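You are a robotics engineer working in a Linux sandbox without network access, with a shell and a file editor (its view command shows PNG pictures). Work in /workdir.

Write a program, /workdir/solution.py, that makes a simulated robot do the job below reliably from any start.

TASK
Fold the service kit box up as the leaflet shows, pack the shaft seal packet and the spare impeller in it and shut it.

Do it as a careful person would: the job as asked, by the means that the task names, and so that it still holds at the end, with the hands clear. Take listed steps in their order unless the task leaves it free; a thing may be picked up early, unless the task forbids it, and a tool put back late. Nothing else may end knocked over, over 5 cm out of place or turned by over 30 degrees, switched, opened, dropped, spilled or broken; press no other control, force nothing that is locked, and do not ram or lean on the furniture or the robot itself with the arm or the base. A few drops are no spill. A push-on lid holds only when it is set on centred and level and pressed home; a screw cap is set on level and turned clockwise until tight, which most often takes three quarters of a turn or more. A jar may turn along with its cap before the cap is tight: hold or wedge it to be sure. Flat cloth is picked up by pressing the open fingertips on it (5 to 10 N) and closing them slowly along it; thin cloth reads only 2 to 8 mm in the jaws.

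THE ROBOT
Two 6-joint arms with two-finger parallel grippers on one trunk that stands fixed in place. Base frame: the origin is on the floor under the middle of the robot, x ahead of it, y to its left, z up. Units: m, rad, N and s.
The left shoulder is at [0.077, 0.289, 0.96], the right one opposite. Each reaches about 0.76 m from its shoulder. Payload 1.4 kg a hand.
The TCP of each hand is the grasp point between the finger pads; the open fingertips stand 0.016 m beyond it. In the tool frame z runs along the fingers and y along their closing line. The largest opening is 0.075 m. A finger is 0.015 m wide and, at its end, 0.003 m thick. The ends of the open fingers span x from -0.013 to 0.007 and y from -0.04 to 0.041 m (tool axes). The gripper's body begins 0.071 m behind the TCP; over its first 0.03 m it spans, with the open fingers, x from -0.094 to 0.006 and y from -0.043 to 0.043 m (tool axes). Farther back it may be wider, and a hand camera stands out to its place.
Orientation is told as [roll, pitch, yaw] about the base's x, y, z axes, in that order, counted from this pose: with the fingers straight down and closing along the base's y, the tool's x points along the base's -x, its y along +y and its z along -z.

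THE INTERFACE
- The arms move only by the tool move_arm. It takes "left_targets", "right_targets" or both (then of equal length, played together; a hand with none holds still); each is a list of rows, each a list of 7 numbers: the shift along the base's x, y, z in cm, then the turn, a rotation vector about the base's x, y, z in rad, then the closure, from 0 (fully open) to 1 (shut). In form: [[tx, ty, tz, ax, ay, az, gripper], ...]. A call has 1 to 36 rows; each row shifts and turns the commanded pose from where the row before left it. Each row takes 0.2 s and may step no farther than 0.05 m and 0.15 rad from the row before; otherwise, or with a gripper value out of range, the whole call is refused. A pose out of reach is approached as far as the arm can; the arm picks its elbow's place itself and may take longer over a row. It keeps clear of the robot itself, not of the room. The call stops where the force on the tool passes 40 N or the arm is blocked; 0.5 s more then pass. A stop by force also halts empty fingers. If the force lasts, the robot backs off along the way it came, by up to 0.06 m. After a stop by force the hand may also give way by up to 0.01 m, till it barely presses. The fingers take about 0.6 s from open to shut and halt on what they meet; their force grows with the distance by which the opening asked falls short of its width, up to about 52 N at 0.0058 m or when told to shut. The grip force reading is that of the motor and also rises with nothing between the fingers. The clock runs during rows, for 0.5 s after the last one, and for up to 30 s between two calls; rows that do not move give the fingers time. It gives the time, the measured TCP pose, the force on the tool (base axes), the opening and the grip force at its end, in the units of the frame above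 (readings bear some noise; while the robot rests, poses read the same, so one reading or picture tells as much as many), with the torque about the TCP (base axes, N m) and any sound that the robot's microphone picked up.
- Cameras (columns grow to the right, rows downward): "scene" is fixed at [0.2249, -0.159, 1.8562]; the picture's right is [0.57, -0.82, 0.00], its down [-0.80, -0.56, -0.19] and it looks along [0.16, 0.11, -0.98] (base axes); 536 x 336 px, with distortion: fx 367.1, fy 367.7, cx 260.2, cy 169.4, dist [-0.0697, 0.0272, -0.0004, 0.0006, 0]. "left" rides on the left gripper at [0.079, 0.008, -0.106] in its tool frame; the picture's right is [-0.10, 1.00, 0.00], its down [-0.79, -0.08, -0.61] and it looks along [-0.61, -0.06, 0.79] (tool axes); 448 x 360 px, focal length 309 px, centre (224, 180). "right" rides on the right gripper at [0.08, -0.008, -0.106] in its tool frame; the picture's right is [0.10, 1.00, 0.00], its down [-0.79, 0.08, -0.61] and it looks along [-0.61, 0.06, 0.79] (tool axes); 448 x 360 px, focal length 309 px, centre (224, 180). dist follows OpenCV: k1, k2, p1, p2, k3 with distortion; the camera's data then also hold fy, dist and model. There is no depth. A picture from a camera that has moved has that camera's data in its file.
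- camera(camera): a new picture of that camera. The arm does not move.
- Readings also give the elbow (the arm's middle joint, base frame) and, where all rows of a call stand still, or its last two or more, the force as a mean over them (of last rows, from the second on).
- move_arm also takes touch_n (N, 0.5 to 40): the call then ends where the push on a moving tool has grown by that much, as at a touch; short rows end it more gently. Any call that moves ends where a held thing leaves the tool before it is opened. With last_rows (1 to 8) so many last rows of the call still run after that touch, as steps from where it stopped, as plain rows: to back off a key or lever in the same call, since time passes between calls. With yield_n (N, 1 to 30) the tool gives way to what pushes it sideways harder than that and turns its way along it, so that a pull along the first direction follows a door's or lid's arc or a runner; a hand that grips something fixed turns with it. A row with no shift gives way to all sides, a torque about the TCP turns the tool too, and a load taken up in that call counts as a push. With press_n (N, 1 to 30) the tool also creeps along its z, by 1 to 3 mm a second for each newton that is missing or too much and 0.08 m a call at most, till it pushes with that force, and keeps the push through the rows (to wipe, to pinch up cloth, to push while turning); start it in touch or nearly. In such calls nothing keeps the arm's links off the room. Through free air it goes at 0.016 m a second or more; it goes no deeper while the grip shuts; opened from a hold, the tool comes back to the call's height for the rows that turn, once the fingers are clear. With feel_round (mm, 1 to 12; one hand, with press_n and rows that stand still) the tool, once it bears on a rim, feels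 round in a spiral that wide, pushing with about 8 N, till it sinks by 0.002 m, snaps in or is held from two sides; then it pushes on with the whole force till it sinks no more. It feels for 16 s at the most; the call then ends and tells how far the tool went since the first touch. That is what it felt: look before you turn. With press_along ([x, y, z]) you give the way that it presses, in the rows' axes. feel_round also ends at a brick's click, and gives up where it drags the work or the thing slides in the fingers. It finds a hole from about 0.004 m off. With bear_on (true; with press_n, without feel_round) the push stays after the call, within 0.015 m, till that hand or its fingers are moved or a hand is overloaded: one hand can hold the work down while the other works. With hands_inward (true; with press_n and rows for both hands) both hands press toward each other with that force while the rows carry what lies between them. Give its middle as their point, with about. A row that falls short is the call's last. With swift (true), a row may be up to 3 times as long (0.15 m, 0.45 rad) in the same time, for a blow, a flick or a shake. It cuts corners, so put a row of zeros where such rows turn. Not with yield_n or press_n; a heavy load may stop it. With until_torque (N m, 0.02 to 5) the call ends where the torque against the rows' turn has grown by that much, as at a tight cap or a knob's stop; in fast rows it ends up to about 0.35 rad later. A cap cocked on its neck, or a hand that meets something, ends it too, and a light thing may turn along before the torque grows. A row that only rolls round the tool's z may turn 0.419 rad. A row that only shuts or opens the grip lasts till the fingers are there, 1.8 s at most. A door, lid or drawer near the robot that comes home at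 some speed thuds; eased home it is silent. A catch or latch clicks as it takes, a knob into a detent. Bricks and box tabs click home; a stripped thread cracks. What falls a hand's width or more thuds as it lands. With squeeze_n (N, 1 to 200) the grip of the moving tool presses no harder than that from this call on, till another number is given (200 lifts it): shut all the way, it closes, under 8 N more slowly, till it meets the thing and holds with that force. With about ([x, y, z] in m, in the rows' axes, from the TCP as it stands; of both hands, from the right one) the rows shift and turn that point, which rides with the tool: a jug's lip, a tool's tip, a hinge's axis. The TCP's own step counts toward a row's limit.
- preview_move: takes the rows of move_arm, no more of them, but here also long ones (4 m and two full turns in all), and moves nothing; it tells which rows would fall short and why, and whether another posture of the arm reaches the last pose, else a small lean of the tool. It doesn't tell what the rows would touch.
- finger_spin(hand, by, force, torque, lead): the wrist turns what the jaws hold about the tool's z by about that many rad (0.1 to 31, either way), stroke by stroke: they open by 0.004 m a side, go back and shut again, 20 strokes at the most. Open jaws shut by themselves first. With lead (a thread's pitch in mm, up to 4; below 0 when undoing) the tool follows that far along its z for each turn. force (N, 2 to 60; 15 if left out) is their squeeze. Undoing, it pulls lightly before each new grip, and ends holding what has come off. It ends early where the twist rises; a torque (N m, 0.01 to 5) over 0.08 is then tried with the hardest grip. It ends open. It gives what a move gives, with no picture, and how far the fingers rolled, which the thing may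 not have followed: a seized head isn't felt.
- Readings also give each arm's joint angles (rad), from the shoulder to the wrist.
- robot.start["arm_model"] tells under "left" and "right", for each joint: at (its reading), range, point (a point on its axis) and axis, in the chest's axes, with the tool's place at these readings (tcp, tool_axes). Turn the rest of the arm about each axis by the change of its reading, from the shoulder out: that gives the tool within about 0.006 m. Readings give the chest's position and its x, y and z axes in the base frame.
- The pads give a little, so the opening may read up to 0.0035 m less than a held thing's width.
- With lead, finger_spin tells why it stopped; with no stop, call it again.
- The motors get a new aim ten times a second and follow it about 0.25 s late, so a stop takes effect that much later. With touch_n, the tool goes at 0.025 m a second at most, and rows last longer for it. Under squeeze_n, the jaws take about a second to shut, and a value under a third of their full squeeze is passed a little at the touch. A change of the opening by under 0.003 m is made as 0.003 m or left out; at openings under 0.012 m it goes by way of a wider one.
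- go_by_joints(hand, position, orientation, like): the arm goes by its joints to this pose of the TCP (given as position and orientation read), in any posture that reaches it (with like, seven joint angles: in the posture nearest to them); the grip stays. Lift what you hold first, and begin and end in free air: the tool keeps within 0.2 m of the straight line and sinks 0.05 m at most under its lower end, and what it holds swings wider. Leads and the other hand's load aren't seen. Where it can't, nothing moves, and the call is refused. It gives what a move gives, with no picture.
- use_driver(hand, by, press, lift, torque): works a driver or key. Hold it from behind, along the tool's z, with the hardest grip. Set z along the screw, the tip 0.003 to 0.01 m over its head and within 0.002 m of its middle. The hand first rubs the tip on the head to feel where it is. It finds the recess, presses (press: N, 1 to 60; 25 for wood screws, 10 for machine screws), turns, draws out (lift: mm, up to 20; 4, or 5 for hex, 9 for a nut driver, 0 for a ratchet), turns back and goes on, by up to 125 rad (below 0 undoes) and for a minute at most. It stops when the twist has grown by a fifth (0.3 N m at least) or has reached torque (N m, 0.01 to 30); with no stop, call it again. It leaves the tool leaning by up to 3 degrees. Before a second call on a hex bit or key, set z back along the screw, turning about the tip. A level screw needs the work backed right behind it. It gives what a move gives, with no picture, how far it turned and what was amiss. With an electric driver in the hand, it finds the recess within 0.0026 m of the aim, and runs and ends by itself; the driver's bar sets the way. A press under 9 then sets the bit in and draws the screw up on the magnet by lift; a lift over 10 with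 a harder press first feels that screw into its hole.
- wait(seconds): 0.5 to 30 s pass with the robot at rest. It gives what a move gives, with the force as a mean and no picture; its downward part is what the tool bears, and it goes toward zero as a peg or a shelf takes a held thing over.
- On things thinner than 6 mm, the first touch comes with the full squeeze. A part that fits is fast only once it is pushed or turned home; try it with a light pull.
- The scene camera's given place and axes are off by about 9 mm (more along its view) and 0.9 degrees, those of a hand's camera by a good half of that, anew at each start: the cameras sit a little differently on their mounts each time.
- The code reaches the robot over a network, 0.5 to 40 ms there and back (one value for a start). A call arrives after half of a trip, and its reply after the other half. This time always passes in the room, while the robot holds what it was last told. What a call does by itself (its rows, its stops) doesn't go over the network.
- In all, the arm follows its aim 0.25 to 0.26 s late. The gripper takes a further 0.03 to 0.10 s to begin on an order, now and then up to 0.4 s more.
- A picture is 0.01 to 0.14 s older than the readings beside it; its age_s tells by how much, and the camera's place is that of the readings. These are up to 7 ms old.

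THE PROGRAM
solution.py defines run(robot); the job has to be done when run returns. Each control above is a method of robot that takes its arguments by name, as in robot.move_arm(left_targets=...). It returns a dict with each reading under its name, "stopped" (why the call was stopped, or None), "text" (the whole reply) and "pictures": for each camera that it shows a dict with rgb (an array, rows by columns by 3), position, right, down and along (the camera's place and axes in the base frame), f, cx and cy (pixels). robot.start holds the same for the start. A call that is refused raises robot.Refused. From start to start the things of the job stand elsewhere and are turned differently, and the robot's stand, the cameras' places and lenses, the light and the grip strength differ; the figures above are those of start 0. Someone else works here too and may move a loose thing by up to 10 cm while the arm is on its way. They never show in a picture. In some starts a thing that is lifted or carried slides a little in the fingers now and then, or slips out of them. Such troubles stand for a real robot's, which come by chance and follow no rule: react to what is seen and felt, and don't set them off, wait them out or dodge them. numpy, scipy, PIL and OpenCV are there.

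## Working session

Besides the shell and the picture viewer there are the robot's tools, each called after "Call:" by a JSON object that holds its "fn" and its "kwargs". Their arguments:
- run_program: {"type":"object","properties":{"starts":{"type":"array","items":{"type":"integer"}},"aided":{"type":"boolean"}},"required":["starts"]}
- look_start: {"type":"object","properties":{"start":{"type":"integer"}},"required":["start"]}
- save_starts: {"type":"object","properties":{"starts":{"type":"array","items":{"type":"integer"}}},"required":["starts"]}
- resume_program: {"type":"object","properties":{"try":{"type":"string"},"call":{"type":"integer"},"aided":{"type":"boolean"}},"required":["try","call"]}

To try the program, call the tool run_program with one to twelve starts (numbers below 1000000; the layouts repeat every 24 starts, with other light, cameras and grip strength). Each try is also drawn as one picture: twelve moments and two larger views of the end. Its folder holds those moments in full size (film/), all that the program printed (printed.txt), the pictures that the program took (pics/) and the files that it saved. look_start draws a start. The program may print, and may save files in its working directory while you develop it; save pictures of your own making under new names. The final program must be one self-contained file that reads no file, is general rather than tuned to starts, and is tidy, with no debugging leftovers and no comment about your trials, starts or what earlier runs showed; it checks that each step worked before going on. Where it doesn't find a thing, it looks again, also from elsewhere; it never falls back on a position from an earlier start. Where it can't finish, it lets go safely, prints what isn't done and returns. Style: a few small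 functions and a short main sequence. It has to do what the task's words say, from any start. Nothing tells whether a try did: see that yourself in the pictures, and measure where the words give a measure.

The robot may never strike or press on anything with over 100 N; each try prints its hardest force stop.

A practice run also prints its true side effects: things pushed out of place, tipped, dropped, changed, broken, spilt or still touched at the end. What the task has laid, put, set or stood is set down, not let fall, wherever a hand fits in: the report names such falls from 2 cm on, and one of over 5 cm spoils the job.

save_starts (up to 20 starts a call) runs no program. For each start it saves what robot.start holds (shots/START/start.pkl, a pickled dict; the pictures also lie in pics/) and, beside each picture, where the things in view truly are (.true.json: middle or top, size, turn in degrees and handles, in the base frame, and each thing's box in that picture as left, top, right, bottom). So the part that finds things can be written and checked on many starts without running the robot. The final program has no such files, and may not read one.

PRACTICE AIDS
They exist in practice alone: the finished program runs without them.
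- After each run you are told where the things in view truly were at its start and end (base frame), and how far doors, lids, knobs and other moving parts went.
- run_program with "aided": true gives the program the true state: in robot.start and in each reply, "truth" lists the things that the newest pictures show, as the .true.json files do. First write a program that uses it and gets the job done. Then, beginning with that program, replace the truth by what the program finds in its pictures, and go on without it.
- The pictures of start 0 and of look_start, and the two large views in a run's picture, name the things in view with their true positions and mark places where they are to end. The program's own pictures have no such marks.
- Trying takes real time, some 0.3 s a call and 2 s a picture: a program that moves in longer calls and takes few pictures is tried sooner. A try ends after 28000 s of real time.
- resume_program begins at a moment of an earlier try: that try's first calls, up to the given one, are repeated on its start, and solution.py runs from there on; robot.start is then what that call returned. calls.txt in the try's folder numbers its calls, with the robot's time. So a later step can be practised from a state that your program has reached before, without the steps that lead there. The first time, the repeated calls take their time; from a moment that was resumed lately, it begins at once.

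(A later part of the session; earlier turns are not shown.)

```bash
cd /workdir; cat dev/p5.py; cat dev/p6.py
```

```text
from p4 import *

# ---------------------------------------------------------------- the lid

FLAP_TORQUE = 190.0


def lift_lid(rig):
    """Take the lid by its raised flap and lift it, with the back wall, far enough for a finger to get behind it."""
    def route(slide, side, lean, backs=(0, 0, 30, 56)):
        stations = []
        for k, back in enumerate(backs):
            flap = rig.belief.angle("flap") + np.interp(back, (0, 56), (5, -10))
            R, t = panel_frame(rig, "flap", back=back, flap=flap)
            stations.append(Station(R @ vec(slide, FLAP + 22, CARD / 2) + t, jaws_across(Y, side, lean, back + flap - 90),
                                    0 if k else 50, TIP, None, min(back / 12, 1.3) * turn(X, back) @ Z))
        return stations

    choices = list(product((-35, 0, 35), (0, 180), range(-24, 25, 6)))
    name, choice = team_up(rig, choices, route, [(lean / 35) ** 2 + abs(slide) / 300 for slide, _, lean in choices],
                           grips(rig, ("side+", "side-"), 8, {"back": 60}, {"back": 80}, {"back": 95}))
    first, *stations = route(*choice, np.r_[0, 2:57:6])
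    rig.to(name, first.place - 30 * first.axes[:, 2], first.axes, width=first.opening)
    rig.to(name, first.place)
    rig.play()
    if not nip(rig, name):
        raise Stuck("the lid's flap was missed")
    for s in stations:
        rig.to(name, s.place, s.axes, s.force)
    rig.stay(name, 25)
    rig.play()
    rig.debug("held", name)
    back_off(rig, name, stations[5:])
    rig.jaws(name, 50)
    rig.to(name, stations[5].place + 50 * Z + 20 * Y)
    rig.play()
    rig.debug("lifted", name)
    rig.belief.expect("back", 20, 8)
    return name


def on_lid(rig, back, lid, radius, push, slide, axes):
    """The shut fingers on the lid's outer face, some way from its crease; they slide toward it as they push."""
    R, t = panel_frame(rig, "lid", back=back, lid=lid)
    place = R @ vec(slide, LID + radius, 0) + t
    if back + lid < 90:
        place = R @ vec(slide, FLAP, 0) + t - (FLAP - LID - radius) * Z
    return Station(place, axes, SHUT, TIP + 4 * np.sign(-axes[1, 1]) * Y, None, push * R @ (Z - 0.45 * (radius > 40) * Y))


def on_wall(side, slide, axes, force=0.0):
    """The shut fingers against the front wall (-1) or the back wall (1)."""
    return Station(vec(slide, side * (END + CARD / 2), 43), axes, SHUT, TIP - 4 * side * np.sign(axes[1, 1]) * Y,
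                   -side * Y, -side * force * Y)


def on_flap(rig, lid, flap, torque, slide, axes):
    """One finger on the flap's outer face, with the force that bends both it and the lid; the other is over the lid."""
    rest = rig.belief.angle("flap")
    flap = max(flap, rest + 3)
    R, t = panel_frame(rig, "flap", back=90, lid=lid, flap=flap)
    across = FLAP_TORQUE / 28 * min((flap - rest) / (0.575 * rest + 13), 1)
    along = (torque - across * (28 + 143 * np.cos(flap * DEG))) / (143 * np.sin(flap * DEG))
    return Station(R @ vec(slide, FLAP + 29, 0) + t, axes, 40, finger(-Y, axes, 41), None, R @ vec(0, along, across))


def push_back_up(rig, name):
    """While the other hand still holds the box, push the back wall upright and hold it till its crease has set."""
    def route(slide, side, lean, tilt, backs=(30, 60, 90)):
        stations = [on_lid(rig, back, 0, 125, 0, slide, jaws_across(Y, side, lean, tilt)) for back in backs]
        return [s._replace(force=1.3 * turn(X, back - 20) @ Z) for s, back in zip(stations, backs)]

    choice = best_route(rig, name, list(product((-35, 0, 35), (0, 180), range(-24, 25, 6), (-20, -27))), route)
    stations = route(*choice, np.r_[rig.belief.angle("back") - 2:90:7, 90])
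    stations.append(stations[-1]._replace(place=stations[-1].place - 12 * Y))
    rig.arms[name].point = stations[0].point
    rig.travel(name, stations[0].place + 90 * Z + 40 * Y, stations[0].axes, SHUT)
    rig.to(name, stations[0].place + 30 * Y)
    sweep(rig, {name: slack_start(stations)}, 30)
    back_off(rig, name, stations[3:])
    rig.to(name, stations[3].place + 70 * Z)
    withdraw(rig, name, other(name))
    rig.belief.expect("back", 42, 6)


def best_route(rig, name, choices, route):
    routes = [route(*choice) for choice in choices]
    score = rate(rig, name, np.array([[s.place for s in r] for r in routes]), np.array([[s.axes for s in r] for r in routes]),
                 np.array([s.force for s in routes[0]]), SHUT)[0] - [(c[2] / 35) ** 2 + abs(c[0]) / 300 for c in choices]
    print(name, round(score.max(), 2), choices[score.argmax()])
    return choices[score.argmax()]


# the angles of the back wall and the lid, how far from the lid's crease the finger pushes, and how hard
LOWER = [(42, 0, 125, 0), (54, 0, 125, 0.1), (64, 0, 125, 0.45), (74, 0, 125, 0.8), (83, 0, 125, 1.1), (90, 0, 125, 1.3),
         (90, 5, 112, 1.4), (90, 12, 98, 2), (90, 20, 85, 2.7), (90, 28, 73, 3.15), (90, 36, 63, 3.65), (90, 43, 55, 4.2),
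         (90, 48, 50, 4.6), (90, 54, 44, 5.2)]
# the same for a lid that has been down before and keeps its crease
LOWER_AGAIN = [(44, 50, 8, 0), (54, 50, 8, 0.5), (63, 50, 8, 1.5), (72, 50, 8, 2.5), (80, 50, 8, 3.5), (86, 50, 8, 4.2),
               (90, 50, 8, 4.6), (90, 51, 20, 4.4), (90, 53, 32, 4), (90, 55, 42, 3.6), (90, 56, 46, 3.6), (90, 57, 46, 3.6)]
# the angles of the lid and its flap, and the torque that the lid's crease puts up
TUCK = [(42, 54, 0), (53, 56, 0), (60, 62, 150), (60, 70, 200), (60, 78, 200), (61, 86, 205), (62, 94, 230), (63, 101, 250),
        (65, 105, 250), (69, 105, 250), (73, 103, 250), (77, 101, 250)]


def tuck_lid(rig):
    """One hand brings the lid down from behind and then backs the box, while the other tucks the flap in."""
    lowering = LOWER if rig.belief.angle("lid") < 25 else LOWER_AGAIN

    def rear_route(slide, side, lean, steps=[lowering[k] for k in (0, 5, 9, -1)]):
        axes = jaws_across(Y, side, lean, -27)
        return [on_lid(rig, *step, slide, axes) for step in steps] + [on_wall(1, slide, axes, 7)]

    def front_route(slide, side, lean, steps=[TUCK[k] for k in (0, 8, -1)]):
        axes = jaws_across(-Y, side, lean, -30)
        return [on_wall(-1, slide, axes)] + [on_flap(rig, *step, slide, axes) for step in steps]

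    rear, front = sorted(HANDS, key=lambda name: -rig.local(rig.arms[name].shoulder)[1])
    choices = list(product((-20, 0, 20), (0, 180), range(-24, 25, 6)))
    pushing, tucking = best_route(rig, rear, choices, rear_route), best_route(rig, front, choices, front_route)
    stop, start = front_route(*tucking)[0], rear_route(*pushing)[0]
    approach(rig, front, stop.place + 70 * Z - 30 * Y, stop.axes)
    approach(rig, rear, start.place + 90 * Z + 45 * Y, start.axes)
    (stop, *tuck), (*lower, backing) = front_route(*tucking, TUCK), rear_route(*pushing, lowering)
    for name, s, behind in ((front, stop, -18 * Y), (rear, lower[0], 35 * Y)):
        rig.jaws(name, SHUT)
        rig.arms[name].point = s.point
        rig.to(name, s.place + behind)
    rig.play()
    sweep(rig, {rear: lower[:12], front: [stop._replace(force=-0.6 * (s.force @ Y) * Y) for s in lower[:12]]}, 0)
    rig.to(front, stop.place - 35 * Y, force=0 * Z)
    rig.to(front, vec(tucking[0], -115, 165))
    rig.play()
    sweep(rig, {rear: (lower[11:] + lower[-1:] * 4)[:5], front: tuck[:1] * 3 + tuck[1:3]}, 0)
    round_corner = [backing._replace(place=backing.place + offset, normal=None, force=0 * Z)
                    for offset in (vec(0, -25, 45), vec(0, 30, 40), vec(0, 30, 0), vec(0, 10, 0))]
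    sweep(rig, {rear: round_corner + [backing._replace(force=-(s.force[1] + 0.5) * Y) for s in tuck[2:]],
                front: tuck[2:3] * 4 + tuck[2:]}, 0)
    rig.debug("tucked", front)
    rig.arms[front].point = finger(Y, stop.axes, 41)
    level = jaws_across(-Y, *tucking[1:], 3)
    rig.to(front, R=level, force=-5 * Z, width=56)
    rig.to(rear, force=-1.5 * Y)
    rig.play(may_slip=True)
    rig.debug("shifted", front)
    rig.arms[front].point = finger(Y, level, 57)
    rig.to(front, vec(tucking[0], -35, 55), force=-7 * Z, speed=20)
    rig.to(front, force=-13 * Z)
    rig.stay(front, 40)
    rig.play(may_slip=True)
    rig.debug("pressed", front)
    rig.to(rear, backing.place + 20 * Y, force=0 * Z)
    withdraw(rig, rear, front)


def lid_angle(rig):
    """The slope of the lid as seen from the side, 90 being level; 0 if the packet shows from above."""
    if shows_in_box(rig, "packet", rig.overview("scene")):
        return 0
    for panel in ("back", "lid", "flap", "wing+", "wing-"):
        rig.belief.expect(panel, 90, 2)
    return review(rig, "lid") + rig.belief.angle("back") - 90


def press_lid(rig):
    holds = pins(rig, np.array([vec(x, -35, 60) for x in (-30, 0, 30)]), opening=SHUT)
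    scores = np.array([rate(rig, name, holds.tips[:, None], holds.axes[:, None], -HOLD * Z[None])[0] for name in HANDS])
    hand, j = np.unravel_index(scores.argmax(), scores.shape)
    take_hold(rig, HANDS[hand], holds, j)
    rig.stay(HANDS[hand], 30)
    rig.play()
    withdraw(rig, HANDS[hand])


def shut_lid(rig):
    tuck_lid(rig)
    for _ in range(3):
        angle = lid_angle(rig)
        if angle > 85:
            return
        if angle < 65:
            for panel, rest in (("back", 47), ("lid", 45), ("flap", 78)):
                rig.belief.expect(panel, rest, 8)
            raise Stuck("the lid has sprung open")
        press_lid(rig)
    raise Stuck("the lid does not go right down")
from p5 import *
from contextlib import suppress

# ---------------------------------------------------------------- the job


def map_table(rig, overview):
    box = rig.box_cells(overview.eye)
    table = overview.find_table(box)
    rig.table, rig.leaflet = filled(table | ~grown(~box, 12)), overview.find_leaflet(box, table | box)
    if rig.leaflet.any():
        rig.leaflet_distance = distance_to(rig.leaflet)
        toward = GRID[rig.leaflet] - rig.belief.origin
        rig.leaflet_lean = 0.4 * unit(toward[np.linalg.norm(toward, axis=1).argmin()] * [1, 1, 0])


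def see_blank(rig, overview):
    """Search all the table for the flat blank, and tell whether it was seen."""
    place, yaw, _ = overview.find_box(vec(420, 100, TABLE), range(-180, 180, 4), rig.belief.angles, 400)
    place, yaw, agrees = overview.find_box(place, yaw + np.arange(-4, 4.1), rig.belief.angles, 30)
    if agrees > 0.7:
        rig.belief.place_box(place, yaw)
        rig.use_box_frame()
    return agrees > 0.7


def survey(rig):
    """Find the blank, learn the errors of both arms and of the scene camera on it, map the table and find the items."""
    before = rig.robot.start["pictures"]["scene"]
    withdraw(rig, *HANDS)
    picture, hidden = rig.picture("scene"), rig.hidden_at_start
    picture = dict(picture, rgb=np.where(hidden[..., None], picture["rgb"], before["rgb"]))
    from_above = see_blank(rig, rig.overview("scene", picture, hidden))
    if not from_above and not look_around(rig, lambda name: see_blank(rig, rig.overview(name))):
        raise Stuck("the blank is not to be seen")
    place = rig.belief.origin
    map_table(rig, rig.overview("scene", picture, hidden))
    for name in HANDS:
        calibrate(rig, name)
        withdraw(rig, name)
    rig.scene_shift = rig.scene_shift + from_above * (rig.belief.origin - place) * [1, 1, 0]
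    map_table(rig, rig.overview("scene", picture, hidden))
    look_down(rig, *VANTAGES[0])
    rig.table = filled(rig.table | rig.overview("right").find_table(rig.table))
    rig.table_depth = distance_to(~rig.table) - distance_to(rig.table)
    rig.items = {item: (vec(900, 0, TABLE), 0) for item in SIZES}
    for item in SIZES:
        find_item(rig, item)


# Where the arms can do each step: poses of the box (x, y, yaw) that span such a region, the handiest first.
# Then the points of the box that need the table under them, with the margin that each wants.
BAYS = {
    "sides": ([(405, 70, 62), (400, 0, 60), (385, 160, 55), (455, 130, 75), (430, 20, 74), (360, 50, 58), (420, 170, 64)],
              [(-149, 0, 35), (149, 0, 35), (0, 50, 60)]),
    "ear-": ([(405, 70, 55), (400, -70, 25), (400, 60, 28), (500, -40, 30), (385, 160, 55), (440, 110, 68), (380, 0, 62)],
             [(0, 20, 60)]),
    "ear+": ([(375, -10, 12), (345, -60, 30), (345, 50, 12), (350, 85, -5), (400, -60, 15), (400, 35, -5), (425, -20, -5)],
             [(0, 20, 60), (0, 160, 40)]),
    "front": ([(412, 60, 27), (350, -50, 30), (360, 130, 20), (420, 130, 30), (470, 50, 20), (450, -50, 0), (370, 90, 0)],
              [(0, -195, 35), (-45, -72, 20), (0, 20, 60)]),
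    "back ear+": ([(412, 60, 27), (360, -40, 30), (370, 130, 10), (435, 50, 25), (430, 135, 25), (400, 130, 42)],
                  [(0, 20, 60)]),
    "flap": ([(412, 60, 27), (405, -60, 25), (405, 95, 28), (420, 110, 40), (500, -50, 22), (490, 50, 28), (420, -60, 40)],
             [(0, 326, 35), (0, 200, 60), (0, 0, 50)]),
    "wing-": ([(485, 0, 39), (440, -80, 42), (445, 110, 45), (480, 130, 55), (560, -50, 29), (560, 10, 36), (510, -70, 32)],
              [(-136, 215, 35), (0, 0, 50)]),
    "wing+": ([(485, 0, 39), (434, -70, 25), (434, 35, 25), (470, 35, 38), (525, -30, 40), (500, 40, 41), (445, -10, 12)],
              [(0, 215, 60), (0, 0, 50)]),
    "back": ([(422, 48, 8), (400, 130, 5), (455, 50, 8), (450, 130, 20), (440, -30, 0), (400, 30, 3), (435, 85, 15)],
             [(-86, 0, 15), (0, 0, 60)]),
    "lid": ([(415, 30, 12), (360, -60, 25), (360, 85, 15), (420, 70, 25), (460, -10, 10), (440, -60, 0), (400, 40, 0),
             (440, 55, 8)],
            [(-60, -60, 15), (0, 0, 60)]),
}
ROLLED = np.array([90 * (n.startswith(("side", "front")) or n in ("top", "inner")) for n in NAMES])


def best_pose(rig, bay, now, angles):
    """The pose in a bay where the box is well borne and clear of the leaflet; the present one if it will do."""
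    corners, supports = (np.array(part, float) for part in BAYS[bay])
    poses = np.random.default_rng(0).dirichlet(np.full(len(corners), 0.2), 1500) @ corners
    outside = np.linalg.norm((poses - now) / POSE_SCALE, axis=1).min() > 1
    poses = np.r_[[now], poses]

    def placed(points):
        return poses[:, None] * [1, 1, 0] + points @ expm(poses[:, 2:] * DEG * Z).swapaxes(1, 2)

    overhang = np.maximum(supports[:, 2] - lookup(rig.table_depth, placed(supports * [1, 1, 0])), 0).sum(1)
    leaflet = lookup(rig.leaflet_distance, placed(box_outline(0 * Z, 0, angles)[::8]), 999).min(1)
    cost = overhang / 12 + (np.maximum(70 - leaflet, 0) / 30) ** 2 + np.linalg.norm((poses - corners[0]) / POSE_SCALE, axis=1) / 15
    cost[0] += 99 if outside else -0.9
    return poses[cost.argmin()]


def swept(start, goal, angles):
    """The cells that the box passes over between two poses."""
    return silhouette([hull for x, y, yaw in np.linspace(start, goal, 8) for hull in box_hulls(vec(x, y, TABLE), yaw, angles)])


def room_needed(rig, first):
    """The part of the table that the box will need from one bay on."""
    cells, now, bays = rig.box_cells(), rig.belief.pose, list(BAYS)
    for k in range(bays.index(first), len(bays)):
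        angles = ROLLED * (k > bays.index("front"))
        before, now = now, best_pose(rig, bays[k], now, angles)
        cells |= swept(before, now, angles)
    return cells


def clear_way(rig, way, bay):
    """Put aside any item that lies in the way, unless it is in the box."""
    for item in rig.items:
        for _ in range(4):
            see_item(rig, item, "scene", 1000)
            gap = lookup(distance_to(way), rig.items[item][0][None])
            if gap > RADIUS[item] + 14 or np.linalg.norm(item_place(rig, item)) < 75:
                break
            put_aside(rig, item, way, room_needed(rig, bay))


def bring_box(rig, bay):
    """Move the box to where the arms can do the next step."""
    for _ in range(8):
        now = rig.belief.pose
        goal = best_pose(rig, bay, now, rig.belief.angles)
        if np.linalg.norm((goal - now) / POSE_SCALE) < 1:
            return
        print("bring", bay, now, goal)
        clear_way(rig, swept(now, goal, rig.belief.angles), bay)
        walls = [wall for wall in ("side+", "side-") if rig.belief.angle(wall) > 75]
        if walls:
            slide_box(rig, goal, grips(rig, walls))
        else:
            drag_blank(rig, now + (goal - now) / max(1, np.linalg.norm((goal - now) / vec(130, 130, 28))))
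    raise Stuck("the box could not be brought within reach")


def make_room(rig):
    clear_way(rig, room_needed(rig, "sides"), "sides")


def fold_side(rig, panel):
    fold_flap(rig, panel, pins(rig, BASE_PLACES, {panel: 152}), 152, 82)


def lid_pins(rig, places, state):
    """Holds with a fingertip well out on the lid, but short of its flap."""
    holds = pins(rig, places, state)
    foremost = holds.tips[:, 1] + OPEN / 2 * np.abs(holds.axes[:, 1, 1])
    return holds._replace(cost=holds.cost + np.maximum(190 - foremost, 0) / 40 + np.maximum(foremost - 252, 0) / 10)


def fold_wing(rig, panel):
    if panel == "wing-":
        holds = lid_pins(rig, LID_PLACES + 20 * X, {panel: 138})
    else:
        holds = pins(rig, WING_HOLDS, {panel: 138}, opening=SHUT)
    fold_flap(rig, panel, holds, 152, 84)


def turn_ear(rig, m, n):
    panel = ("front" if n < 0 else "back") + " ear" + "+-"[m < 0]
    fold_ear(rig, m, n, grips(rig) if (m, n) == (1, 1) else pins(rig, np.r_[BASE_PLACES[::2], LID_PLACES], {panel: 141}))


def fold_front(rig):
    fold_flap(rig, "front", pins(rig, FRONT_HOLDS), 92, 22)


def fold_inner(rig):
    if rig.clicks < 2:
        if rig.retries:
            fold_front(rig)
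        roll_front(rig, pins(rig, FRONT_HOLDS))
    rig.belief.loosen(3, 1)
    for panel in np.array(NAMES)[ROLLED > 0]:
        rig.belief.expect(panel, 90, 1.5)


def fold_lid_flap(rig):
    fold_flap(rig, "flap", lid_pins(rig, LID_PLACES, {"flap": 135}), 135, 60)


def raise_back(rig):
    if rig.retries:
        rig.belief.expect("lid", rig.belief.angle("lid"), 20)
    if not rig.retries or review(rig, "back") < 32:
        push_back_up(rig, lift_lid(rig))
    if review(rig, "back") < 30:
        raise Stuck("the back wall does not stay up")


STEPS = [
    ("find the blank and the items", None, survey),
    ("make room on the table", None, make_room),
    ("fold the left side wall up", "sides", fold_side, "side-"),
    ("fold the right side wall up", "sides", fold_side, "side+"),
    ("turn the left front ear in", "ear-", turn_ear, -1, -1),
    ("turn the right front ear in", "ear+", turn_ear, 1, -1),
    ("fold the front wall up", "front", fold_front),
    ("roll the inner wall in till its tabs click", "front", fold_inner),
    ("turn the right back ear in", "back ear+", turn_ear, 1, 1),
    ("turn the left back ear in", "flap", turn_ear, -1, 1),
    ("fold the lid's flap", "flap", fold_lid_flap),
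    ("fold the lid's left wing", "wing-", fold_wing, "wing-"),
    ("fold the lid's right wing", "wing+", fold_wing, "wing+"),
    ("fold the back wall up", "back", raise_back),
    ("pack the seal packet", "lid", pack, "packet"),
    ("pack the impeller", "lid", pack, "impeller"),
    ("shut the lid", "lid", shut_lid),
]


def let_go(rig):
    """Stop whatever was going on and take both hands away, the higher one first unless the other is in its way."""
    for name, arm in rig.arms.items():
        arm.rewind(arm.done)
        rig.to(name, force=0 * Z)
    for name in 2 * sorted(HANDS, key=lambda name: -rig.at(name)[0][2]):
        with suppress(Stuck):
            withdraw(rig, name)


def attempt(rig, bay, step, *arguments):
    """Do a step; after a setback let go, look at the box again and try in another way."""
    for rig.retries in range(10):
        try:
            rig.jolts = 0
            if rig.retries:
                let_go(rig)
            if rig.retries and rig.table is not None:
                find_box_again(rig)
            if bay:
                bring_box(rig, bay)
            return step(rig, *arguments)
        except Stuck as trouble:
            setback = trouble
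            rig.debug(f"SETBACK {trouble}", "left")
    raise setback


def run(robot):
    rig = Rig(robot)
    for k, (_, *step) in enumerate(STEPS):
        try:
            attempt(rig, *step)
        except Stuck as trouble:
            let_go(rig)
            print(f"Not done, as {trouble}: " + "; ".join(title for title, *_ in STEPS[k:]))
            return
```

```bash
cd /workdir; cat dev/p4.py; ps aux | grep t60 | head
```

```text
from p3 import *

# ---------------------------------------------------------------- the packet and the impeller

LEANS = np.arange(-10, 46, 5)
PACKED = {"packet": vec(31, 3, CARD), "impeller": vec(-41, 3, CARD)}
RADIUS = {"packet": 43, "impeller": 27}
# how far beyond its middle a fingertip goes down to draw an item: the impeller is too smooth unless its hub is hooked
HOOK = {"packet": 0, "impeller": 20}

# a hand, its place over the table, and how far its fingers lean ahead
VANTAGES = [("right", 350, -170, -5), ("right", 450, -170, 22), ("left", 450, 80, 22), ("right", 440, -40, 0),
            ("right", 500, -300, 15), ("left", 380, 150, 0)]


def see_item(rig, item, camera, within):
    """Look for an item round its last known place, and tell whether it was seen.

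    The scene camera is the less exact, so it overrules that place only if the item has clearly moved.
    """
    overview, far, known = rig.overview(camera), camera == "scene", rig.items[item][0]
    allowed = ~grown(~rig.table | rig.leaflet | far & rig.box_cells(overview.eye), 2) & (GRID[..., 0] < 860)
    place, yaw, agrees = overview.find_item(item, known, allowed, within, far)
    print("see", item, camera, place[:2], yaw, round(agrees, 2))
    seen = agrees > (0.65 if far else 0.45)
    if seen and np.linalg.norm((place - known)[:2]) >= 22 * far:
        rig.items[item] = place, yaw
    return seen


def look_down(rig, name, x, y, lean):
    """Take a hand to where its camera has a wide view of the table."""
    hover(rig, name, rig.local(vec(x, y, 920)), rig.axes.T @ leaning(0, lean) @ upright(180))


def look_around(rig, see):
    """Try each hand's camera from several places, till one sees what is wanted."""
    for name, *vantage in VANTAGES:
        look_down(rig, name, *vantage)
        seen = see(name)
        withdraw(rig, name)
        if seen:
            return True
    return False


def find_item(rig, item, from_above=True):
    withdraw(rig, *HANDS)
    if from_above and see_item(rig, item, "scene", 1000):
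        return
    if not look_around(rig, lambda name: see_item(rig, item, name, 1000)):
        raise Stuck(f"the {item} is not to be seen")


def item_place(rig, item):
    return rig.local(rig.items[item][0]) * [1, 1, 0]


def other_cells(rig, item):
    """The cells that the other item covers."""
    return silhouette([hull for n, pose in rig.items.items() if n != item for hull in item_hulls(n, *pose)])


def obstacles(rig, item):
    """Points of the raised card and of the other item's top, in the box frame."""
    return np.r_[raised_card(rig), rig.local(GRID[other_cells(rig, item)][::2]) * [1, 1, 0] + 16 * Z]


def grasp_paths(rig, item, name, places, sides):
    """For each place, camera side and lean: the fingertips' place, the tool axes, and a score for going down there."""
    axes = np.array([[leaning(side, -lean) @ upright(side) for lean in LEANS] for side in sides])
    tips = places[:, None, None] + 7 * axes[..., 2] / -axes[..., 2:, 2] + (7 + 6 * np.abs(axes[..., 2:, 0])) * Z
    axes = np.broadcast_to(axes, tips.shape + (3,))
    score = rate(rig, name, tips[..., None, :] + [0 * Z, 70 * Z], np.stack([axes] * 2, -3), np.zeros((2, 3)))[0]
    things = obstacles(rig, item)
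    room = np.array([clearance(things, t, a, 66) for t, a in zip(tips, axes)])
    return tips, axes, score - np.abs(LEANS - 10) / 150 - np.maximum(1.5 - room / 4, 0)


def pick_paths(rig, item, name):
    yaw = rig.items[item][1] - rig.belief.x[3]
    sides = (yaw, yaw + 180) if item == "packet" else range(0, 360, 15)
    return grasp_paths(rig, item, name, item_place(rig, item)[None], sides)


def plan_carry(rig, item, goals, goal_sides, goal_cost):
    """The best hand, and its poses for picking up and for setting down, which share one lean."""
    best = (-np.inf,)
    for name in HANDS:
        *pick, first = pick_paths(rig, item, name)
        first = rig.vary(first)
        *put, second = grasp_paths(rig, item, name, goals, goal_sides)
        second = second - np.reshape(goal_cost, (-1, 1, 1))
        for k in range(len(LEANS)):
            i, j = (np.unravel_index(s[..., k].argmax(), s.shape[:2]) + (k,) for s in (first, second))
            score = min(first[i], second[j]) + 0.1 * (first[i] + second[j])
            if score > best[0]:
                best = score, name, [a[i] for a in pick], [a[j] for a in put]
    return best


def pick_up(rig, item, name, tip, axes):
    """Close the jaws on the item with the fingertips down on the table, and lift it a little."""
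    rig.to(name, tip + 28 * Z, axes)
    rig.to(name, tip, force=-1.5 * Z, speed=40)
    rig.stay(name)
    rig.play()
    rig.debug("down", name)
    if rig.at(name)[0][2] > tip[2] + 9:
        raise Stuck(f"a finger came down on the {item}")
    rig.to(name, force=0 * Z)
    rig.jaws(name, 0)
    rig.play(squeeze_n=20)
    rig.debug("gripped", name)
    if abs(rig.arms[name].opening - SIZES[item][1]) > 9:
        raise Stuck(f"the {item} is not in the jaws")
    rig.to(name, tip + 25 * Z)


def set_down(rig, item, name, tip, axes):
    """Lower the item till it bears, and let go. Tells whether it got all the way down."""
    rig.to(name, tip + 30 * Z, axes)
    rig.stay(name)
    rig.play()
    if rig.at(name)[0][2] < tip[2] + 38:
        rig.to(name, tip + 12 * Z)
        rig.to(name, tip, force=-2.5 * Z, speed=25)
        rig.stay(name, 2)
        rig.play()
    rig.debug("set", name)
    if abs(rig.arms[name].opening - SIZES[item][1]) > 9:
        raise Stuck(f"the {item} has slipped out")
    down = rig.at(name)[0][2] < tip[2] + 10
    rig.to(name, force=0 * Z)
    if down:
        rig.jaws(name, 66)
    rig.to(name, tip + (80 if down else 120) * Z)
    rig.play()
    return down


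def close_in(rig, item, *goal):
    """Bring a hand over the item, going by its own camera. Returns the plan for carrying it, or None."""
    misses = 0
    for _ in range(6):
        score, name, (tip, axes), put = plan_carry(rig, item, *goal)
        print("carry", item, name, round(score, 2), tip, axes[:, 2] * 10, put[0], put[1][:, 0] * 10)
        if score < 0.1:
            return None
        rig.arms[name].point, over = TIP, tip + 20 * Z - 50 * axes[:, 2]
        if np.linalg.norm(rig.at(name)[0] - over) < 16 and np.linalg.norm(logm(rig.at(name)[1] @ axes.T)) < 0.4:
            return name, (tip, axes), put
        withdraw(rig, other(name))
        hover(rig, name, over, axes)
        if not see_item(rig, item, name, 130):
            find_item(rig, item, from_above=misses % 2 == 0)
            misses += 1
    raise Stuck(f"the {item} could not be closed in on")


def carry(rig, item, goals, goal_sides, goal_cost=0):
    """Take an item to the best of the goals, low over the table. Tells whether any could be reached."""
    plan = close_in(rig, item, goals, goal_sides, goal_cost)
    if not plan:
        return False
    name, (tip, axes), (goal, put) = plan
    pick_up(rig, item, name, tip, axes)
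    whence = rig.arms[name].pose()
    way, things = np.linspace(tip, goal, 30), obstacles(rig, item)
    heights = np.clip(25 + np.max(things[:, 2] * (cdist(way[:, :2], things[:, :2]) < 85), 1), 25, 77)
    rise = max(np.argmax(heights > 25) - 1, 0)
    rig.to(name, way[rise] + 25 * Z, speed=100)
    rig.to(name, way[rise] + heights.max() * Z)
    hover(rig, name, goal + heights.max() * Z, put, width=0)
    for _ in range(3):
        if np.linalg.norm(goal) < SIDE:
            rig.look(name)
            rig.to(name, goal + 73 * Z, put)
        rig.debug("carried", name)
        if set_down(rig, item, name, goal, put):
            rig.items[item] = rig.origin + rig.axes @ (goal * [1, 1, 0]), rig.items[item][1] + logm(put @ axes.T)[2] / DEG
            return True
    tip, axes = rig.local(whence[0]), rig.axes.T @ whence[1]
    hover(rig, name, tip + 73 * Z, axes, width=0)
    set_down(rig, item, name, tip, axes)
    raise Stuck(f"the {item} could not be set down")


def plan_draw(rig, item):
    """The best hand, its tool axes, where its lower fingertip goes down from the item's middle, and the way to draw."""
    room = distance_to(~rig.table | rig.leaflet | rig.box_cells() | other_cells(rig, item))
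    card, place, home = rig.belief.outline()[::3], rig.items[item][0], rig.arms["right"].shoulder
    best = (-np.inf,)
    for name, roll, lean, toward, far in product(HANDS, (90, -90), range(38, 69, 6), range(-60, 61, 15), range(50, 211, 40)):
        way, radial = bearing(place - home) + toward, bearing(place - rig.arms[name].shoulder)
        path = place - np.linspace(0.3, 1, 6)[:, None] * far * heading(way)
        axes = rig.axes.T @ leaning(radial, lean) @ upright(radial + roll)
        touch = HOOK[item] * heading(radial) @ rig.axes + SIZES[item] * Z
        tips = rig.local(np.array([place, path[-1]])) + touch + axes @ (TIP - finger(-Z, axes, OPEN))
        score, balls = rate(rig, name, np.linspace(*tips, 4), np.array([axes] * 4), np.array([-5 * Z] * 4))
        gap = min((cdist(balls[:4].reshape(-1, 3), card).min(1) - np.tile(RADII, 4)).min() + 35, lookup(room, path).min())
        score -= lean / 100 + far / 1000 + HOOK[item] * ((way - radial) / 130) ** 2 + max(50 - gap, 0) / 5
        score -= max(np.linalg.norm((path[-1] - home)[:2]) - 515, 0) / 80
        if score > best[0]:
            best = score, name, axes, touch, -far * heading(way) @ rig.axes
    return best


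def draw_in(rig, item):
    """Press a fingertip on an item that is too far off to be gripped, and draw it nearer."""
    score, name, axes, touch, shift = plan_draw(rig, item)
    print("draw", item, name, round(score, 2), shift, round(np.arccos(-axes[2, 2]) / DEG))
    if score < -2.5:
        return
    rig.arms[name].point = finger(-Z, axes, OPEN)
    rig.travel(name, item_place(rig, item) + 75 * Z + 0.2 * shift, axes, width=OPEN)
    rig.stay(name)
    rig.play()
    before = item_place(rig, item)
    if see_item(rig, item, name, 130) and np.linalg.norm(item_place(rig, item) - before) < 35:
        top = item_place(rig, item) + touch
        rig.to(name, top + 25 * Z)
        rig.to(name, top, speed=30)
        rig.to(name, force=-5 * Z)
        rig.to(name, force=2 * unit(shift) - 5 * Z)
        rig.to(name, top + shift, speed=40)
        rig.to(name, force=-5 * Z)
        rig.play()
        rig.debug("drawn", name)
    withdraw(rig, name)
    find_item(rig, item)


def free_spots(rig, item, way, later):
    """The best places to leave an item: within easy reach, out of the way, and if possible of the way later on."""
    def short(cells, margin):
        return np.maximum(margin - distance_to(cells), 0)

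    reach = np.linalg.norm((GRID - rig.arms["right"].shoulder)[..., :2], axis=2)
    crowded = (short(~rig.table, 48) + short(other_cells(rig, item), 72)
               + short(rig.leaflet | rig.box_cells() | way, RADIUS[item] + 30))
    cost = (np.interp(reach, (250, 350, 480, 595, 700), (2, 0, 0, 0.5, 8)) + crowded / 15
            + short(rig.leaflet | later, RADIUS[item] + 35) / 45 + np.linalg.norm(GRID - rig.items[item][0], axis=2) / 1500)
    return GRID[::4, ::4].reshape(-1, 3)[np.argsort(cost[::4, ::4], None)[:4]]


def put_aside(rig, item, way=False, later=False):
    """Take an item to a free spot. If the right hand can't grip it, move the one that crowds it or draw it nearer."""
    withdraw(rig, *HANDS)
    for neighbour in set(rig.items) - {item}:
        see_item(rig, neighbour, "scene", 1000)
    apart = {n: np.linalg.norm((place - rig.items[item][0])[:2]) for n, (place, _) in rig.items.items()}
    movable = [n for n in sorted(apart, key=apart.get) if apart[n] < 88 and pick_paths(rig, n, "right")[2].max() > 0.2]
    if movable:
        spots = free_spots(rig, movable[0], way, later)
        if np.linalg.norm((spots[0] - rig.items[movable[0]][0])[:2]) > 18:
            carry(rig, movable[0], rig.local(spots) * [1, 1, 0], range(0, 360, 15), np.arange(len(spots)) / 10)
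    else:
        draw_in(rig, item)
    withdraw(rig, *HANDS)
    find_box_again(rig)


def shows_in_box(rig, item, overview):
    floor = (np.abs(rig.local(GRID)[..., :2]) < (SIDE, END)).all(-1)
    print("inside", item, *(lambda p, _, a: (rig.local(p), round(a, 2)))(*overview.find_item(item, rig.origin, floor, 80)))
    return overview.find_item(item, rig.origin, floor, 80)[2] > 0.35


def lies_in_box(rig, item):
    name = peer(rig, PACKED[item] + 110 * Z, -10, (0, 150, 180, 210))
    picture = rig.picture(name)
    rig.belief.loosen(3, 1)
    rig.look(name, picture)
    inside = shows_in_box(rig, item, rig.overview(name, picture))
    withdraw(rig, name, other(name))
    return inside


def pack(rig, item):
    """Set an item down in the box, unless it has slipped into it already."""
    if not (rig.retries and lies_in_box(rig, item)):
        for _ in range(5):
            if carry(rig, item, PACKED[item][None], (0, 180)):
                break
            put_aside(rig, item, silhouette(item_hulls(item, *rig.items[item])))
        if not lies_in_box(rig, item):
            raise Stuck(f"the {item} is not in the box")
    del rig.items[item]
agent    24000  0.0  0.0   4320  2656 ?        S    18:25   0:00 grep t60
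```

```bash
cd /workdir; cat dev/t61.py; python dev/t61.py wm 127 | head -120
```

```text
"sweeps of a panel: true angle and radial place of the finger at the late stations"
import sys,re,glob,numpy as np
tag={'wm':('flap','w-',-82,45.5),'wp':('wm','w+',82,45.5),'sm':('room','s-',-86.5,53.5),'sp':('sm','s+',86.5,53.5)}[sys.argv[1]]
for b in sys.argv[2:]:
  for f in sorted(glob.glob(f'/workdir/runs/{b}_*/log.txt')):
    s=open(f).read()
    if '== '+tag[0] not in s: continue
    s=s.split('== '+tag[0]+' ')[1].split('\n== ')[0]; ang=0; out=[]; k=0
    for l in s.split('\n'):
        m=re.search(re.escape(tag[1])+r'=(-?\d+)',l.split('| est')[0])
        if m: ang=int(m[1])
        if 'released' in l: k=0; out.append(f'[r{ang}')
        m=re.search(r'swept.*?\].*?\] [lr]:(-?\d+),(-?\d+),(-?\d+)',l)
        if m:
            k+=1; r=np.hypot(int(m[1])-tag[2],int(m[3]))
            if k in(5,7,9,11,12,13,14,15): out.append(f'{ang}/{tag[3]-r:.0f}')
        m=re.search(r'measure '+'(wing|side)'+r'[-+] (\d+)',l)
        if m and out and out[-1][-1]!=']': out.append(f'={m[2]}]')
    print(f.split('/')[3],*out[:32])
127_start1201 [r6 48/2 93/1 82/17 95/20 114/20 133/19 141/7 76/-19 =59] [r58 61/4 83/9 107/9 120/11 130/11 139/12 139/12 141/12 =89] [r94 94/-142 94/-133 94/-126 94/-111 94/-102 94/-95 94/-95 94/-95 =90]
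127_start1211 [r9 48/5 88/6 102/9 111/15 112/19 135/20 137/19 144/1 =57] [r58 58/5 84/11 106/10 122/10 130/11 140/12 142/12 142/12 =90] [r95 95/-144 95/-129 95/-118 95/-109 95/-103 95/-95 95/-95 95/-95 =89]
127_start1212 [r10 50/5 86/5 96/11 109/14 122/15 137/15 137/14 142/6 =90] [r95 95/-144 95/-127 95/-121 95/-107 95/-101 95/-94 95/-94 95/-94 =90]
127_start1213 [r9 61/5 82/6 92/11 114/14 124/15 139/15 139/14 140/12 =90] [r91 91/-145 91/-128 91/-120 91/-105 91/-99 91/-94 91/-94 91/-94 =90]
127_start1214 [r10 51/5 85/5 92/11 105/14 120/15 135/15 139/15 141/11 =90] [r92 92/-144 92/-129 92/-121 92/-109 92/-104 92/-95 92/-95 92/-95 =89]
127_start1215 [r8 52/3 80/3 87/14 108/15 121/15 135/16 136/16 140/4 =90] [r94 94/-145 94/-128 94/-121 94/-107 94/-99 94/-91 94/-91 94/-91 =90]
127_start1216 [r20 64/10 74/11 88/11 118/13 128/14 141/15 144/6 99/-4 =57] [r60 60/4 84/10 108/8 124/9 129/11 141/12 141/12 143/12 =90] [r96 96/-146 96/-128 96/-120 96/-107 96/-100 96/-95 96/-95 96/-95 =90]
127_start1217 [r13 63/7 74/7 78/16 99/17 118/17 139/11 129/-6 72/-19 =56] [r57 59/5 80/12 103/10 119/11 126/12 139/13 141/12 141/12 =90] [r96 96/-144 96/-129 96/-121 96/-109 96/-102 96/-95 96/-95 96/-95 =90]
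```

```bash
cd /workdir; cat dev/p2.py; cat dev/sol_full.py
```

```text
from p1b import *
import re
from itertools import product
from scipy.spatial.distance import cdist
TRUNK = np.array([[x, y, z] for x in (-30, 165) for y in (-400, 400) for z in (802, 862)], float)
POSE_SCALE = vec(14, 14, 4)
BULGES = np.random.default_rng(0).normal(size=(240, 6)) * np.linspace(0, 0.45, 240)[:, None]


# ---------------------------------------------------------------- moving

class Rig:
    """The robot: moves are queued for each hand, in the box frame, and then played together."""

    def __init__(self, robot):
        self.robot = robot
        self.belief = Belief(robot.start)
        self.arms = self.belief.arms
        self.origin, self.axes = np.zeros(3), np.eye(3)
        self.adrift, self.items, self.clicks, self.jolts, self.retries = set(), {}, 0, 0, 0
        self.table = self.table_depth = self.leaflet = self.vantage = None
        self.leaflet_distance, self.leaflet_lean = np.full(GRID.shape[:2], 999.0), np.zeros(3)
        self.scene_shift = np.zeros(3)
        self.hidden_at_start = self.hidden(View(robot.start["pictures"]["scene"]))

    def vary(self, cost):
        """Costs with some noise on them after a setback, so that another way is tried."""
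        return cost + 0.07 * min(self.retries, 5) * np.random.default_rng(self.retries).normal(size=np.shape(cost))

    def use_box_frame(self):
        self.origin, self.axes = self.belief.origin, self.belief.axes

    def at(self, name, commanded=False):
        """Place and axes of the hand's working point in the box frame."""
        arm = self.arms[name]
        p, R = arm.pose(arm.aim if commanded else None)
        return (p - self.origin) @ self.axes, self.axes.T @ R

    def push(self, name):
        return self.arms[name].push() @ self.axes

    def to(self, name, p=None, R=None, force=None, width=None, speed=60, spin=30):
        """Queue a straight move of the working point; what is left out stays as it is."""
        arm = self.arms[name]
        p0, R0 = self.at(name, commanded=True)
        force0, width0 = arm.force @ self.axes, arm.width
        shift = np.zeros(3) if p is None else p - p0
        rotation = np.zeros(3) if R is None else logm(R @ R0.T)
        more = np.zeros(3) if force is None else force - force0
        seconds = np.linalg.norm([shift / speed, rotation / (spin * DEG), more / 15], axis=1).max()
        count = max(1, int(np.ceil(seconds / 0.2)))
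        for u in np.arange(1, count + 1) / count:
            arm.reach(self.origin + self.axes @ (p0 + u * shift), self.axes @ expm(u * rotation) @ R0,
                      self.axes @ (force0 + u * more), width0 if width is None else width0 + u * (width - width0))

    def stay(self, name, count=1):
        self.arms[name].queue(np.zeros(6), count)

    def jaws(self, name, width):
        """Queue a row that only works the jaws, which lasts till they are there."""
        self.stay(name)
        self.arms[name].width = width
        self.stay(name, 2)

    def room(self, balls):
        """How far the balls of an arm keep from the robot's trunk and from the leaflet."""
        x, y, z = np.moveaxis(balls[..., :10, :], -1, 0)
        trunk = np.hypot(np.maximum(x - 165, 0), np.maximum(np.abs(z - 832) - 30, 0))
        shoulder = np.sqrt((x - 60) ** 2 + (np.abs(y) - 300) ** 2 + (z - 968) ** 2) - 68
        leaflet = 0.9 * lookup(self.leaflet_distance, balls[..., :10, :] - (z[..., None] - TABLE) * self.leaflet_lean, 999)
        return (np.min([trunk, shoulder, leaflet], 0) - RADII[:10]).min(-1)

    def travel(self, name, p, R, width=None):
        """Queue a move through free air, joint by joint, bent as needed to keep high and clear of everything."""
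        arm = self.arms[name]
        start = arm.aim + arm.slack(arm.aim)
        goal = solve(arm.shoulder, self.origin + self.axes @ (p - R @ arm.point), self.axes @ R)[0]

        def path(bulge, count):
            u = np.linspace(0, 1, count + 1)[:, None]
            return start + u * (goal - start) + 4 * u * (1 - u) * bulge[..., None, :]

        joints = path(BULGES, 14)
        balls = balls_of(arm.shoulder, joints, arm.opening)
        fixed = self.arms[other(name)].balls().reshape(-1, 3)
        card = self.belief.outline()[::5]
        card = card[card[:, 2] > TABLE + 20]
        gaps = cdist(balls.reshape(-1, 3), np.r_[fixed, card]) - np.r_[RADII, RADII, np.zeros(len(card))]
        room = np.concatenate([gaps.min(1).reshape(balls.shape[:-1]) - RADII, balls[..., 2] - RADII - TABLE - 50,
                               self.room(balls)[..., None],
                               300 * np.minimum(joints - JOINT_LOW, JOINT_HIGH - joints)], -1)
        wanted = np.minimum(np.minimum(room[0, 0], room[0, -1]) - 3, 35)
        bulge = BULGES[(np.maximum(wanted - room, 0).max(1).sum(1) + 15 * np.linalg.norm(BULGES, axis=1)).argmin()]
        tcp, axes = chain(arm.shoulder, path(bulge, 24))[:2]
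        pace = np.maximum(np.linalg.norm(np.diff(tcp, axis=0), axis=1) / 42,
                          np.linalg.norm(logm(axes[1:] @ axes[:-1].swapaxes(1, 2)), axis=1) / 0.125)
        for tcp, axes in zip(*chain(arm.shoulder, path(bulge, int(24 * pace.max()) + 1)[1:])[:2]):
            arm.reach(tcp + axes @ arm.point, axes, np.zeros(3), arm.width if width is None else width)

    def play(self, may_slip=False, **options):
        """Send what is queued. With `may_slip`, the hands go on to their goals when card slides out of the jaws."""
        moving = {name: arm for name, arm in self.arms.items() if arm.rows}
        count = max((len(arm.rows) for arm in moving.values()), default=0)
        for name, arm in moving.items():
            self.stay(name, count - len(arm.rows))
        for first in range(0, count, 36):
            parts = {name: arm.rows[first:first + 36] for name, arm in moving.items()}
            reply = self.call("move_arm", **{name + "_targets": [row for row, _ in part] for name, part in parts.items()}, **options)
            if reply["stopped"]:
                return self.after_stop(reply["stopped"], may_slip)
            for hand, row, metres in re.findall(r"(left|right) hand out of reach[^(]*\(row (\d+):[^)]*short by ([\d.]+) m", reply["text"]):
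                self.adrift.add(hand)
                rest = [r[:6] for arm in moving.values() for r, _ in arm.rows[first + int(row):]]
                if float(metres) > 0.02 or np.any(rest):
                    for name, arm in moving.items():
                        arm.rewind(([arm.done] + [state for _, state in parts[name]])[int(row) - (name == hand)])
                    raise Stuck("a move fell short")
            for name, arm in moving.items():
                arm.done = parts[name][-1][1]
        for arm in moving.values():
            arm.rows = []

    def after_stop(self, why, may_slip):
        self.jolts += "force on the tool" in why
        resumed = may_slip and ("held thing" in why or "force on the tool" in why and self.jolts < 3)
        for name, arm in self.arms.items():
            goal, force = self.at(name, commanded=True), arm.force @ self.axes
            arm.rest()
            self.adrift.add(name)
            if resumed:
                self.to(name, *goal, force)
        if not resumed:
            raise Stuck("a move was cut short: " + why)
        self.play(may_slip)

    def resync(self, name):
        """In free air, make the commanded pose a known one again."""
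        arm = self.arms[name]
        tcp, R = chain(arm.shoulder, arm.joints)[:2]
        orientation = Rotation.from_matrix(R @ upright(180).T).as_euler("xyz")
        arm.rest()
        self.adrift.discard(name)
        self.call("go_by_joints", hand=name, position=list(tcp / 1000), orientation=list(orientation))

    def call(self, control, **arguments):
        try:
            return self.note(getattr(self.robot, control)(**arguments))
        except self.robot.Refused as refusal:
            for name, arm in self.arms.items():
                arm.rewind(arm.done)
                self.adrift.add(name)
            raise Stuck(f"a call was refused: {refusal}")

    def note(self, reply):
        for name, arm in self.arms.items():
            if name + "_position" in reply:
                arm.read(reply)
        self.clicks += reply.get("text", "").count("click")
        return reply

    def picture(self, camera):
        return self.call("camera", camera=camera)["pictures"][camera]

    def hidden(self, view):
        """The pixels that show the robot itself."""
        return covered(view, [TRUNK] + [hull for arm in self.arms.values() for hull in hand_hulls(arm)], 4)

    def overview(self, camera, picture=None, hidden=True):
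        picture = picture or self.picture(camera)
        if camera == "scene":
            view = View(picture, 1000 * np.array(picture["position"]) + self.scene_shift)
        else:
            view = self.belief.hand_view(camera, picture)
        bare = None if self.table is None else self.table & ~self.box_cells(view.position) & ~self.leaflet
        return Overview(view, self.belief.origin[2], hidden & self.hidden(view), bare)

    def box_cells(self, *eye):
        return silhouette(box_hulls(vec(*self.belief.x[:2], TABLE), self.belief.x[3], self.belief.angles), *eye)

    def overhang(self, points):
        """By how much points in the box frame are too near the table's edge to be pressed on."""
        return np.maximum(15 - lookup(self.table_depth, self.origin + points @ self.axes.T), 0)

    def local(self, points):
        """From the base frame to the box frame."""
        return (points - self.origin) @ self.axes

    def search(self, name, picture, turns, within):
        yaws = self.belief.x[3] + np.arange(-turns, turns + 1, 2)
        return self.overview(name, picture).find_box(self.belief.origin, yaws, self.belief.angles, within)

    def look(self, name, picture=None):
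        """Refresh the belief from this hand's camera. If the box is not as expected, search for it round about."""
        picture, belief = picture or self.picture(name), self.belief
        share = belief.see_box(name, picture)
        if share < 0.68:
            place, yaw, agrees = self.search(name, picture, 30, 130)
            if agrees > 0.7:
                kept = belief.x.copy(), belief.cov.copy(), share
                belief.place_box(place, yaw)
                share = belief.see_box(name, picture)
                jump = np.linalg.norm((belief.pose - kept[0][[0, 1, 3]]) / POSE_SCALE)
                print("search", round(kept[2], 2), round(share, 2), round(jump, 1))
                if share < max(kept[2], 0.55) + np.interp(jump, (1.5, 3), (0, 0.14)):
                    belief.x[:], belief.cov, share = kept
        self.use_box_frame()
        return share

    def joints_for(self, name, p, R):
        """Joint angles and reach margin for poses of the fingertips in the box frame."""
        return solve(self.arms[name].shoulder, self.origin + (p - R @ TIP) @ self.axes.T, self.axes @ R)


def leaning(toward, degrees):
    """The turn that makes fingers that point down point toward a heading."""
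    return turn(np.cross(heading(toward), Z), degrees)


def fit_arm(rig, name, shots):
    """Fit the belief to pictures with their joint angles, beginning with each in turn, and keep the best fit.

    Returns the share of the outlines that agrees with it.
    """
    belief, arm = rig.belief, rig.arms[name]
    belief.see_fingertips(name, [picture for picture, _ in shots])
    prior, fits = (belief.x.copy(), belief.cov), []
    for first, guided in product(range(len(shots)), (False, True)):
        belief.x[:], belief.cov = prior
        shares = []
        for picture, arm.joints in shots[first:] + shots[:first]:
            guess = None
            if guided and not shares:
                place, yaw, _ = rig.search(name, picture, 12, 70)
                guess = vec(*place[:2], yaw)
            shares.append(belief.see_box(name, picture, guess))
        fits.append((np.mean(shares), belief.x.copy(), belief.cov))
    print("fits", np.array([100 * fit[0] for fit in fits]).round())
    agrees, belief.x[:], belief.cov = max(fits, key=lambda fit: fit[0])
    arm.joints = shots[-1][1]
    rig.use_box_frame()
    return agrees


def calibrate(rig, name):
    """Look at the flat blank from several postures to learn where this arm and its camera truly are."""
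    axes = np.array([leaning(toward, lean) @ upright(side) for lean in (10, 28)
                     for toward in range(0, 360, 45) for side in range(0, 360, 30)])
    sight = axes @ rig.arms[name].mount[1][:, 2]

    def usable(spot):
        places = vec(*spot, 110) - 40 * axes[:, :, 2] * [1, 1, 0]
        joints, margin = rig.joints_for(name, places, axes)
        room = rig.room(balls_of(rig.arms[name].shoulder, joints, OPEN))
        on_blank = np.linalg.norm((places + 90 * sight - 50 * Y) * [1, 0.6, 0], axis=1) < 150
        fine = (margin > 0.12) & (np.abs(joints[:, 5]) < 1.4) & (room > 30) & on_blank
        return min(fine.sum(), 40) - np.linalg.norm(spot) / 10, places[fine], axes[fine], joints[fine]

    options = [option for option in map(usable, product(range(-180, 61, 60), range(-160, 81, 40))) if len(option[1]) > 4]
    if not options:
        raise Stuck(f"the blank is out of the {name} arm's reach")
    _, places, axes, joints = max(options, key=lambda option: option[0])
    wrists = joints[:, 3:] * [1, 1, 0.5]
    chosen = [np.linalg.norm(wrists - wrists.mean(0), axis=1).argmin()]
    while len(chosen) < 5:
        chosen.append(np.linalg.norm(wrists[:, None] - wrists[chosen], axis=2).min(1).argmax())
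    shots = []
    for i in chosen[:1] + sorted(chosen[1:], key=lambda i: joints[i, 5]):
        rig.travel(name, places[i], axes[i], width=OPEN)
        rig.stay(name)
        rig.play()
        shots.append((rig.picture(name), rig.arms[name].joints))
    if fit_arm(rig, name, shots) < 0.6:
        raise Stuck(f"the {name} hand's camera does not find the blank")
import sys; sys.path.insert(0,'/workdir/dev')
from p6 import *
from devkit import *
def dbg(g,tag,h=''):
    if tag.startswith(SNAP): g.picture(h)
    if not tag.startswith(QUIET): show(g,tag,h[:1])
QUIET=("bear",)
SNAP=("none",)
Rig.debug=dbg
_look=Rig.look
def lk(g,h,*a,**k):
    o=g.belief.pose; s=_look(g,h,*a,**k); print('look',h,round(s,2),g.belief.pose-o); return s
Rig.look=lk
TAGS='surv room sm sp em ep front roll bp bm flap wm wp back pk pi shut'.split()
def mk(tag,step):
    def f(g): attempt(g,*step[1:])
    f.__name__=tag; globals()[tag+'_']=f; return f
ALL=[mk(t,s) for t,s in zip(TAGS,STEPS)]
def run(robot): staged(robot,Rig,ALL)
```

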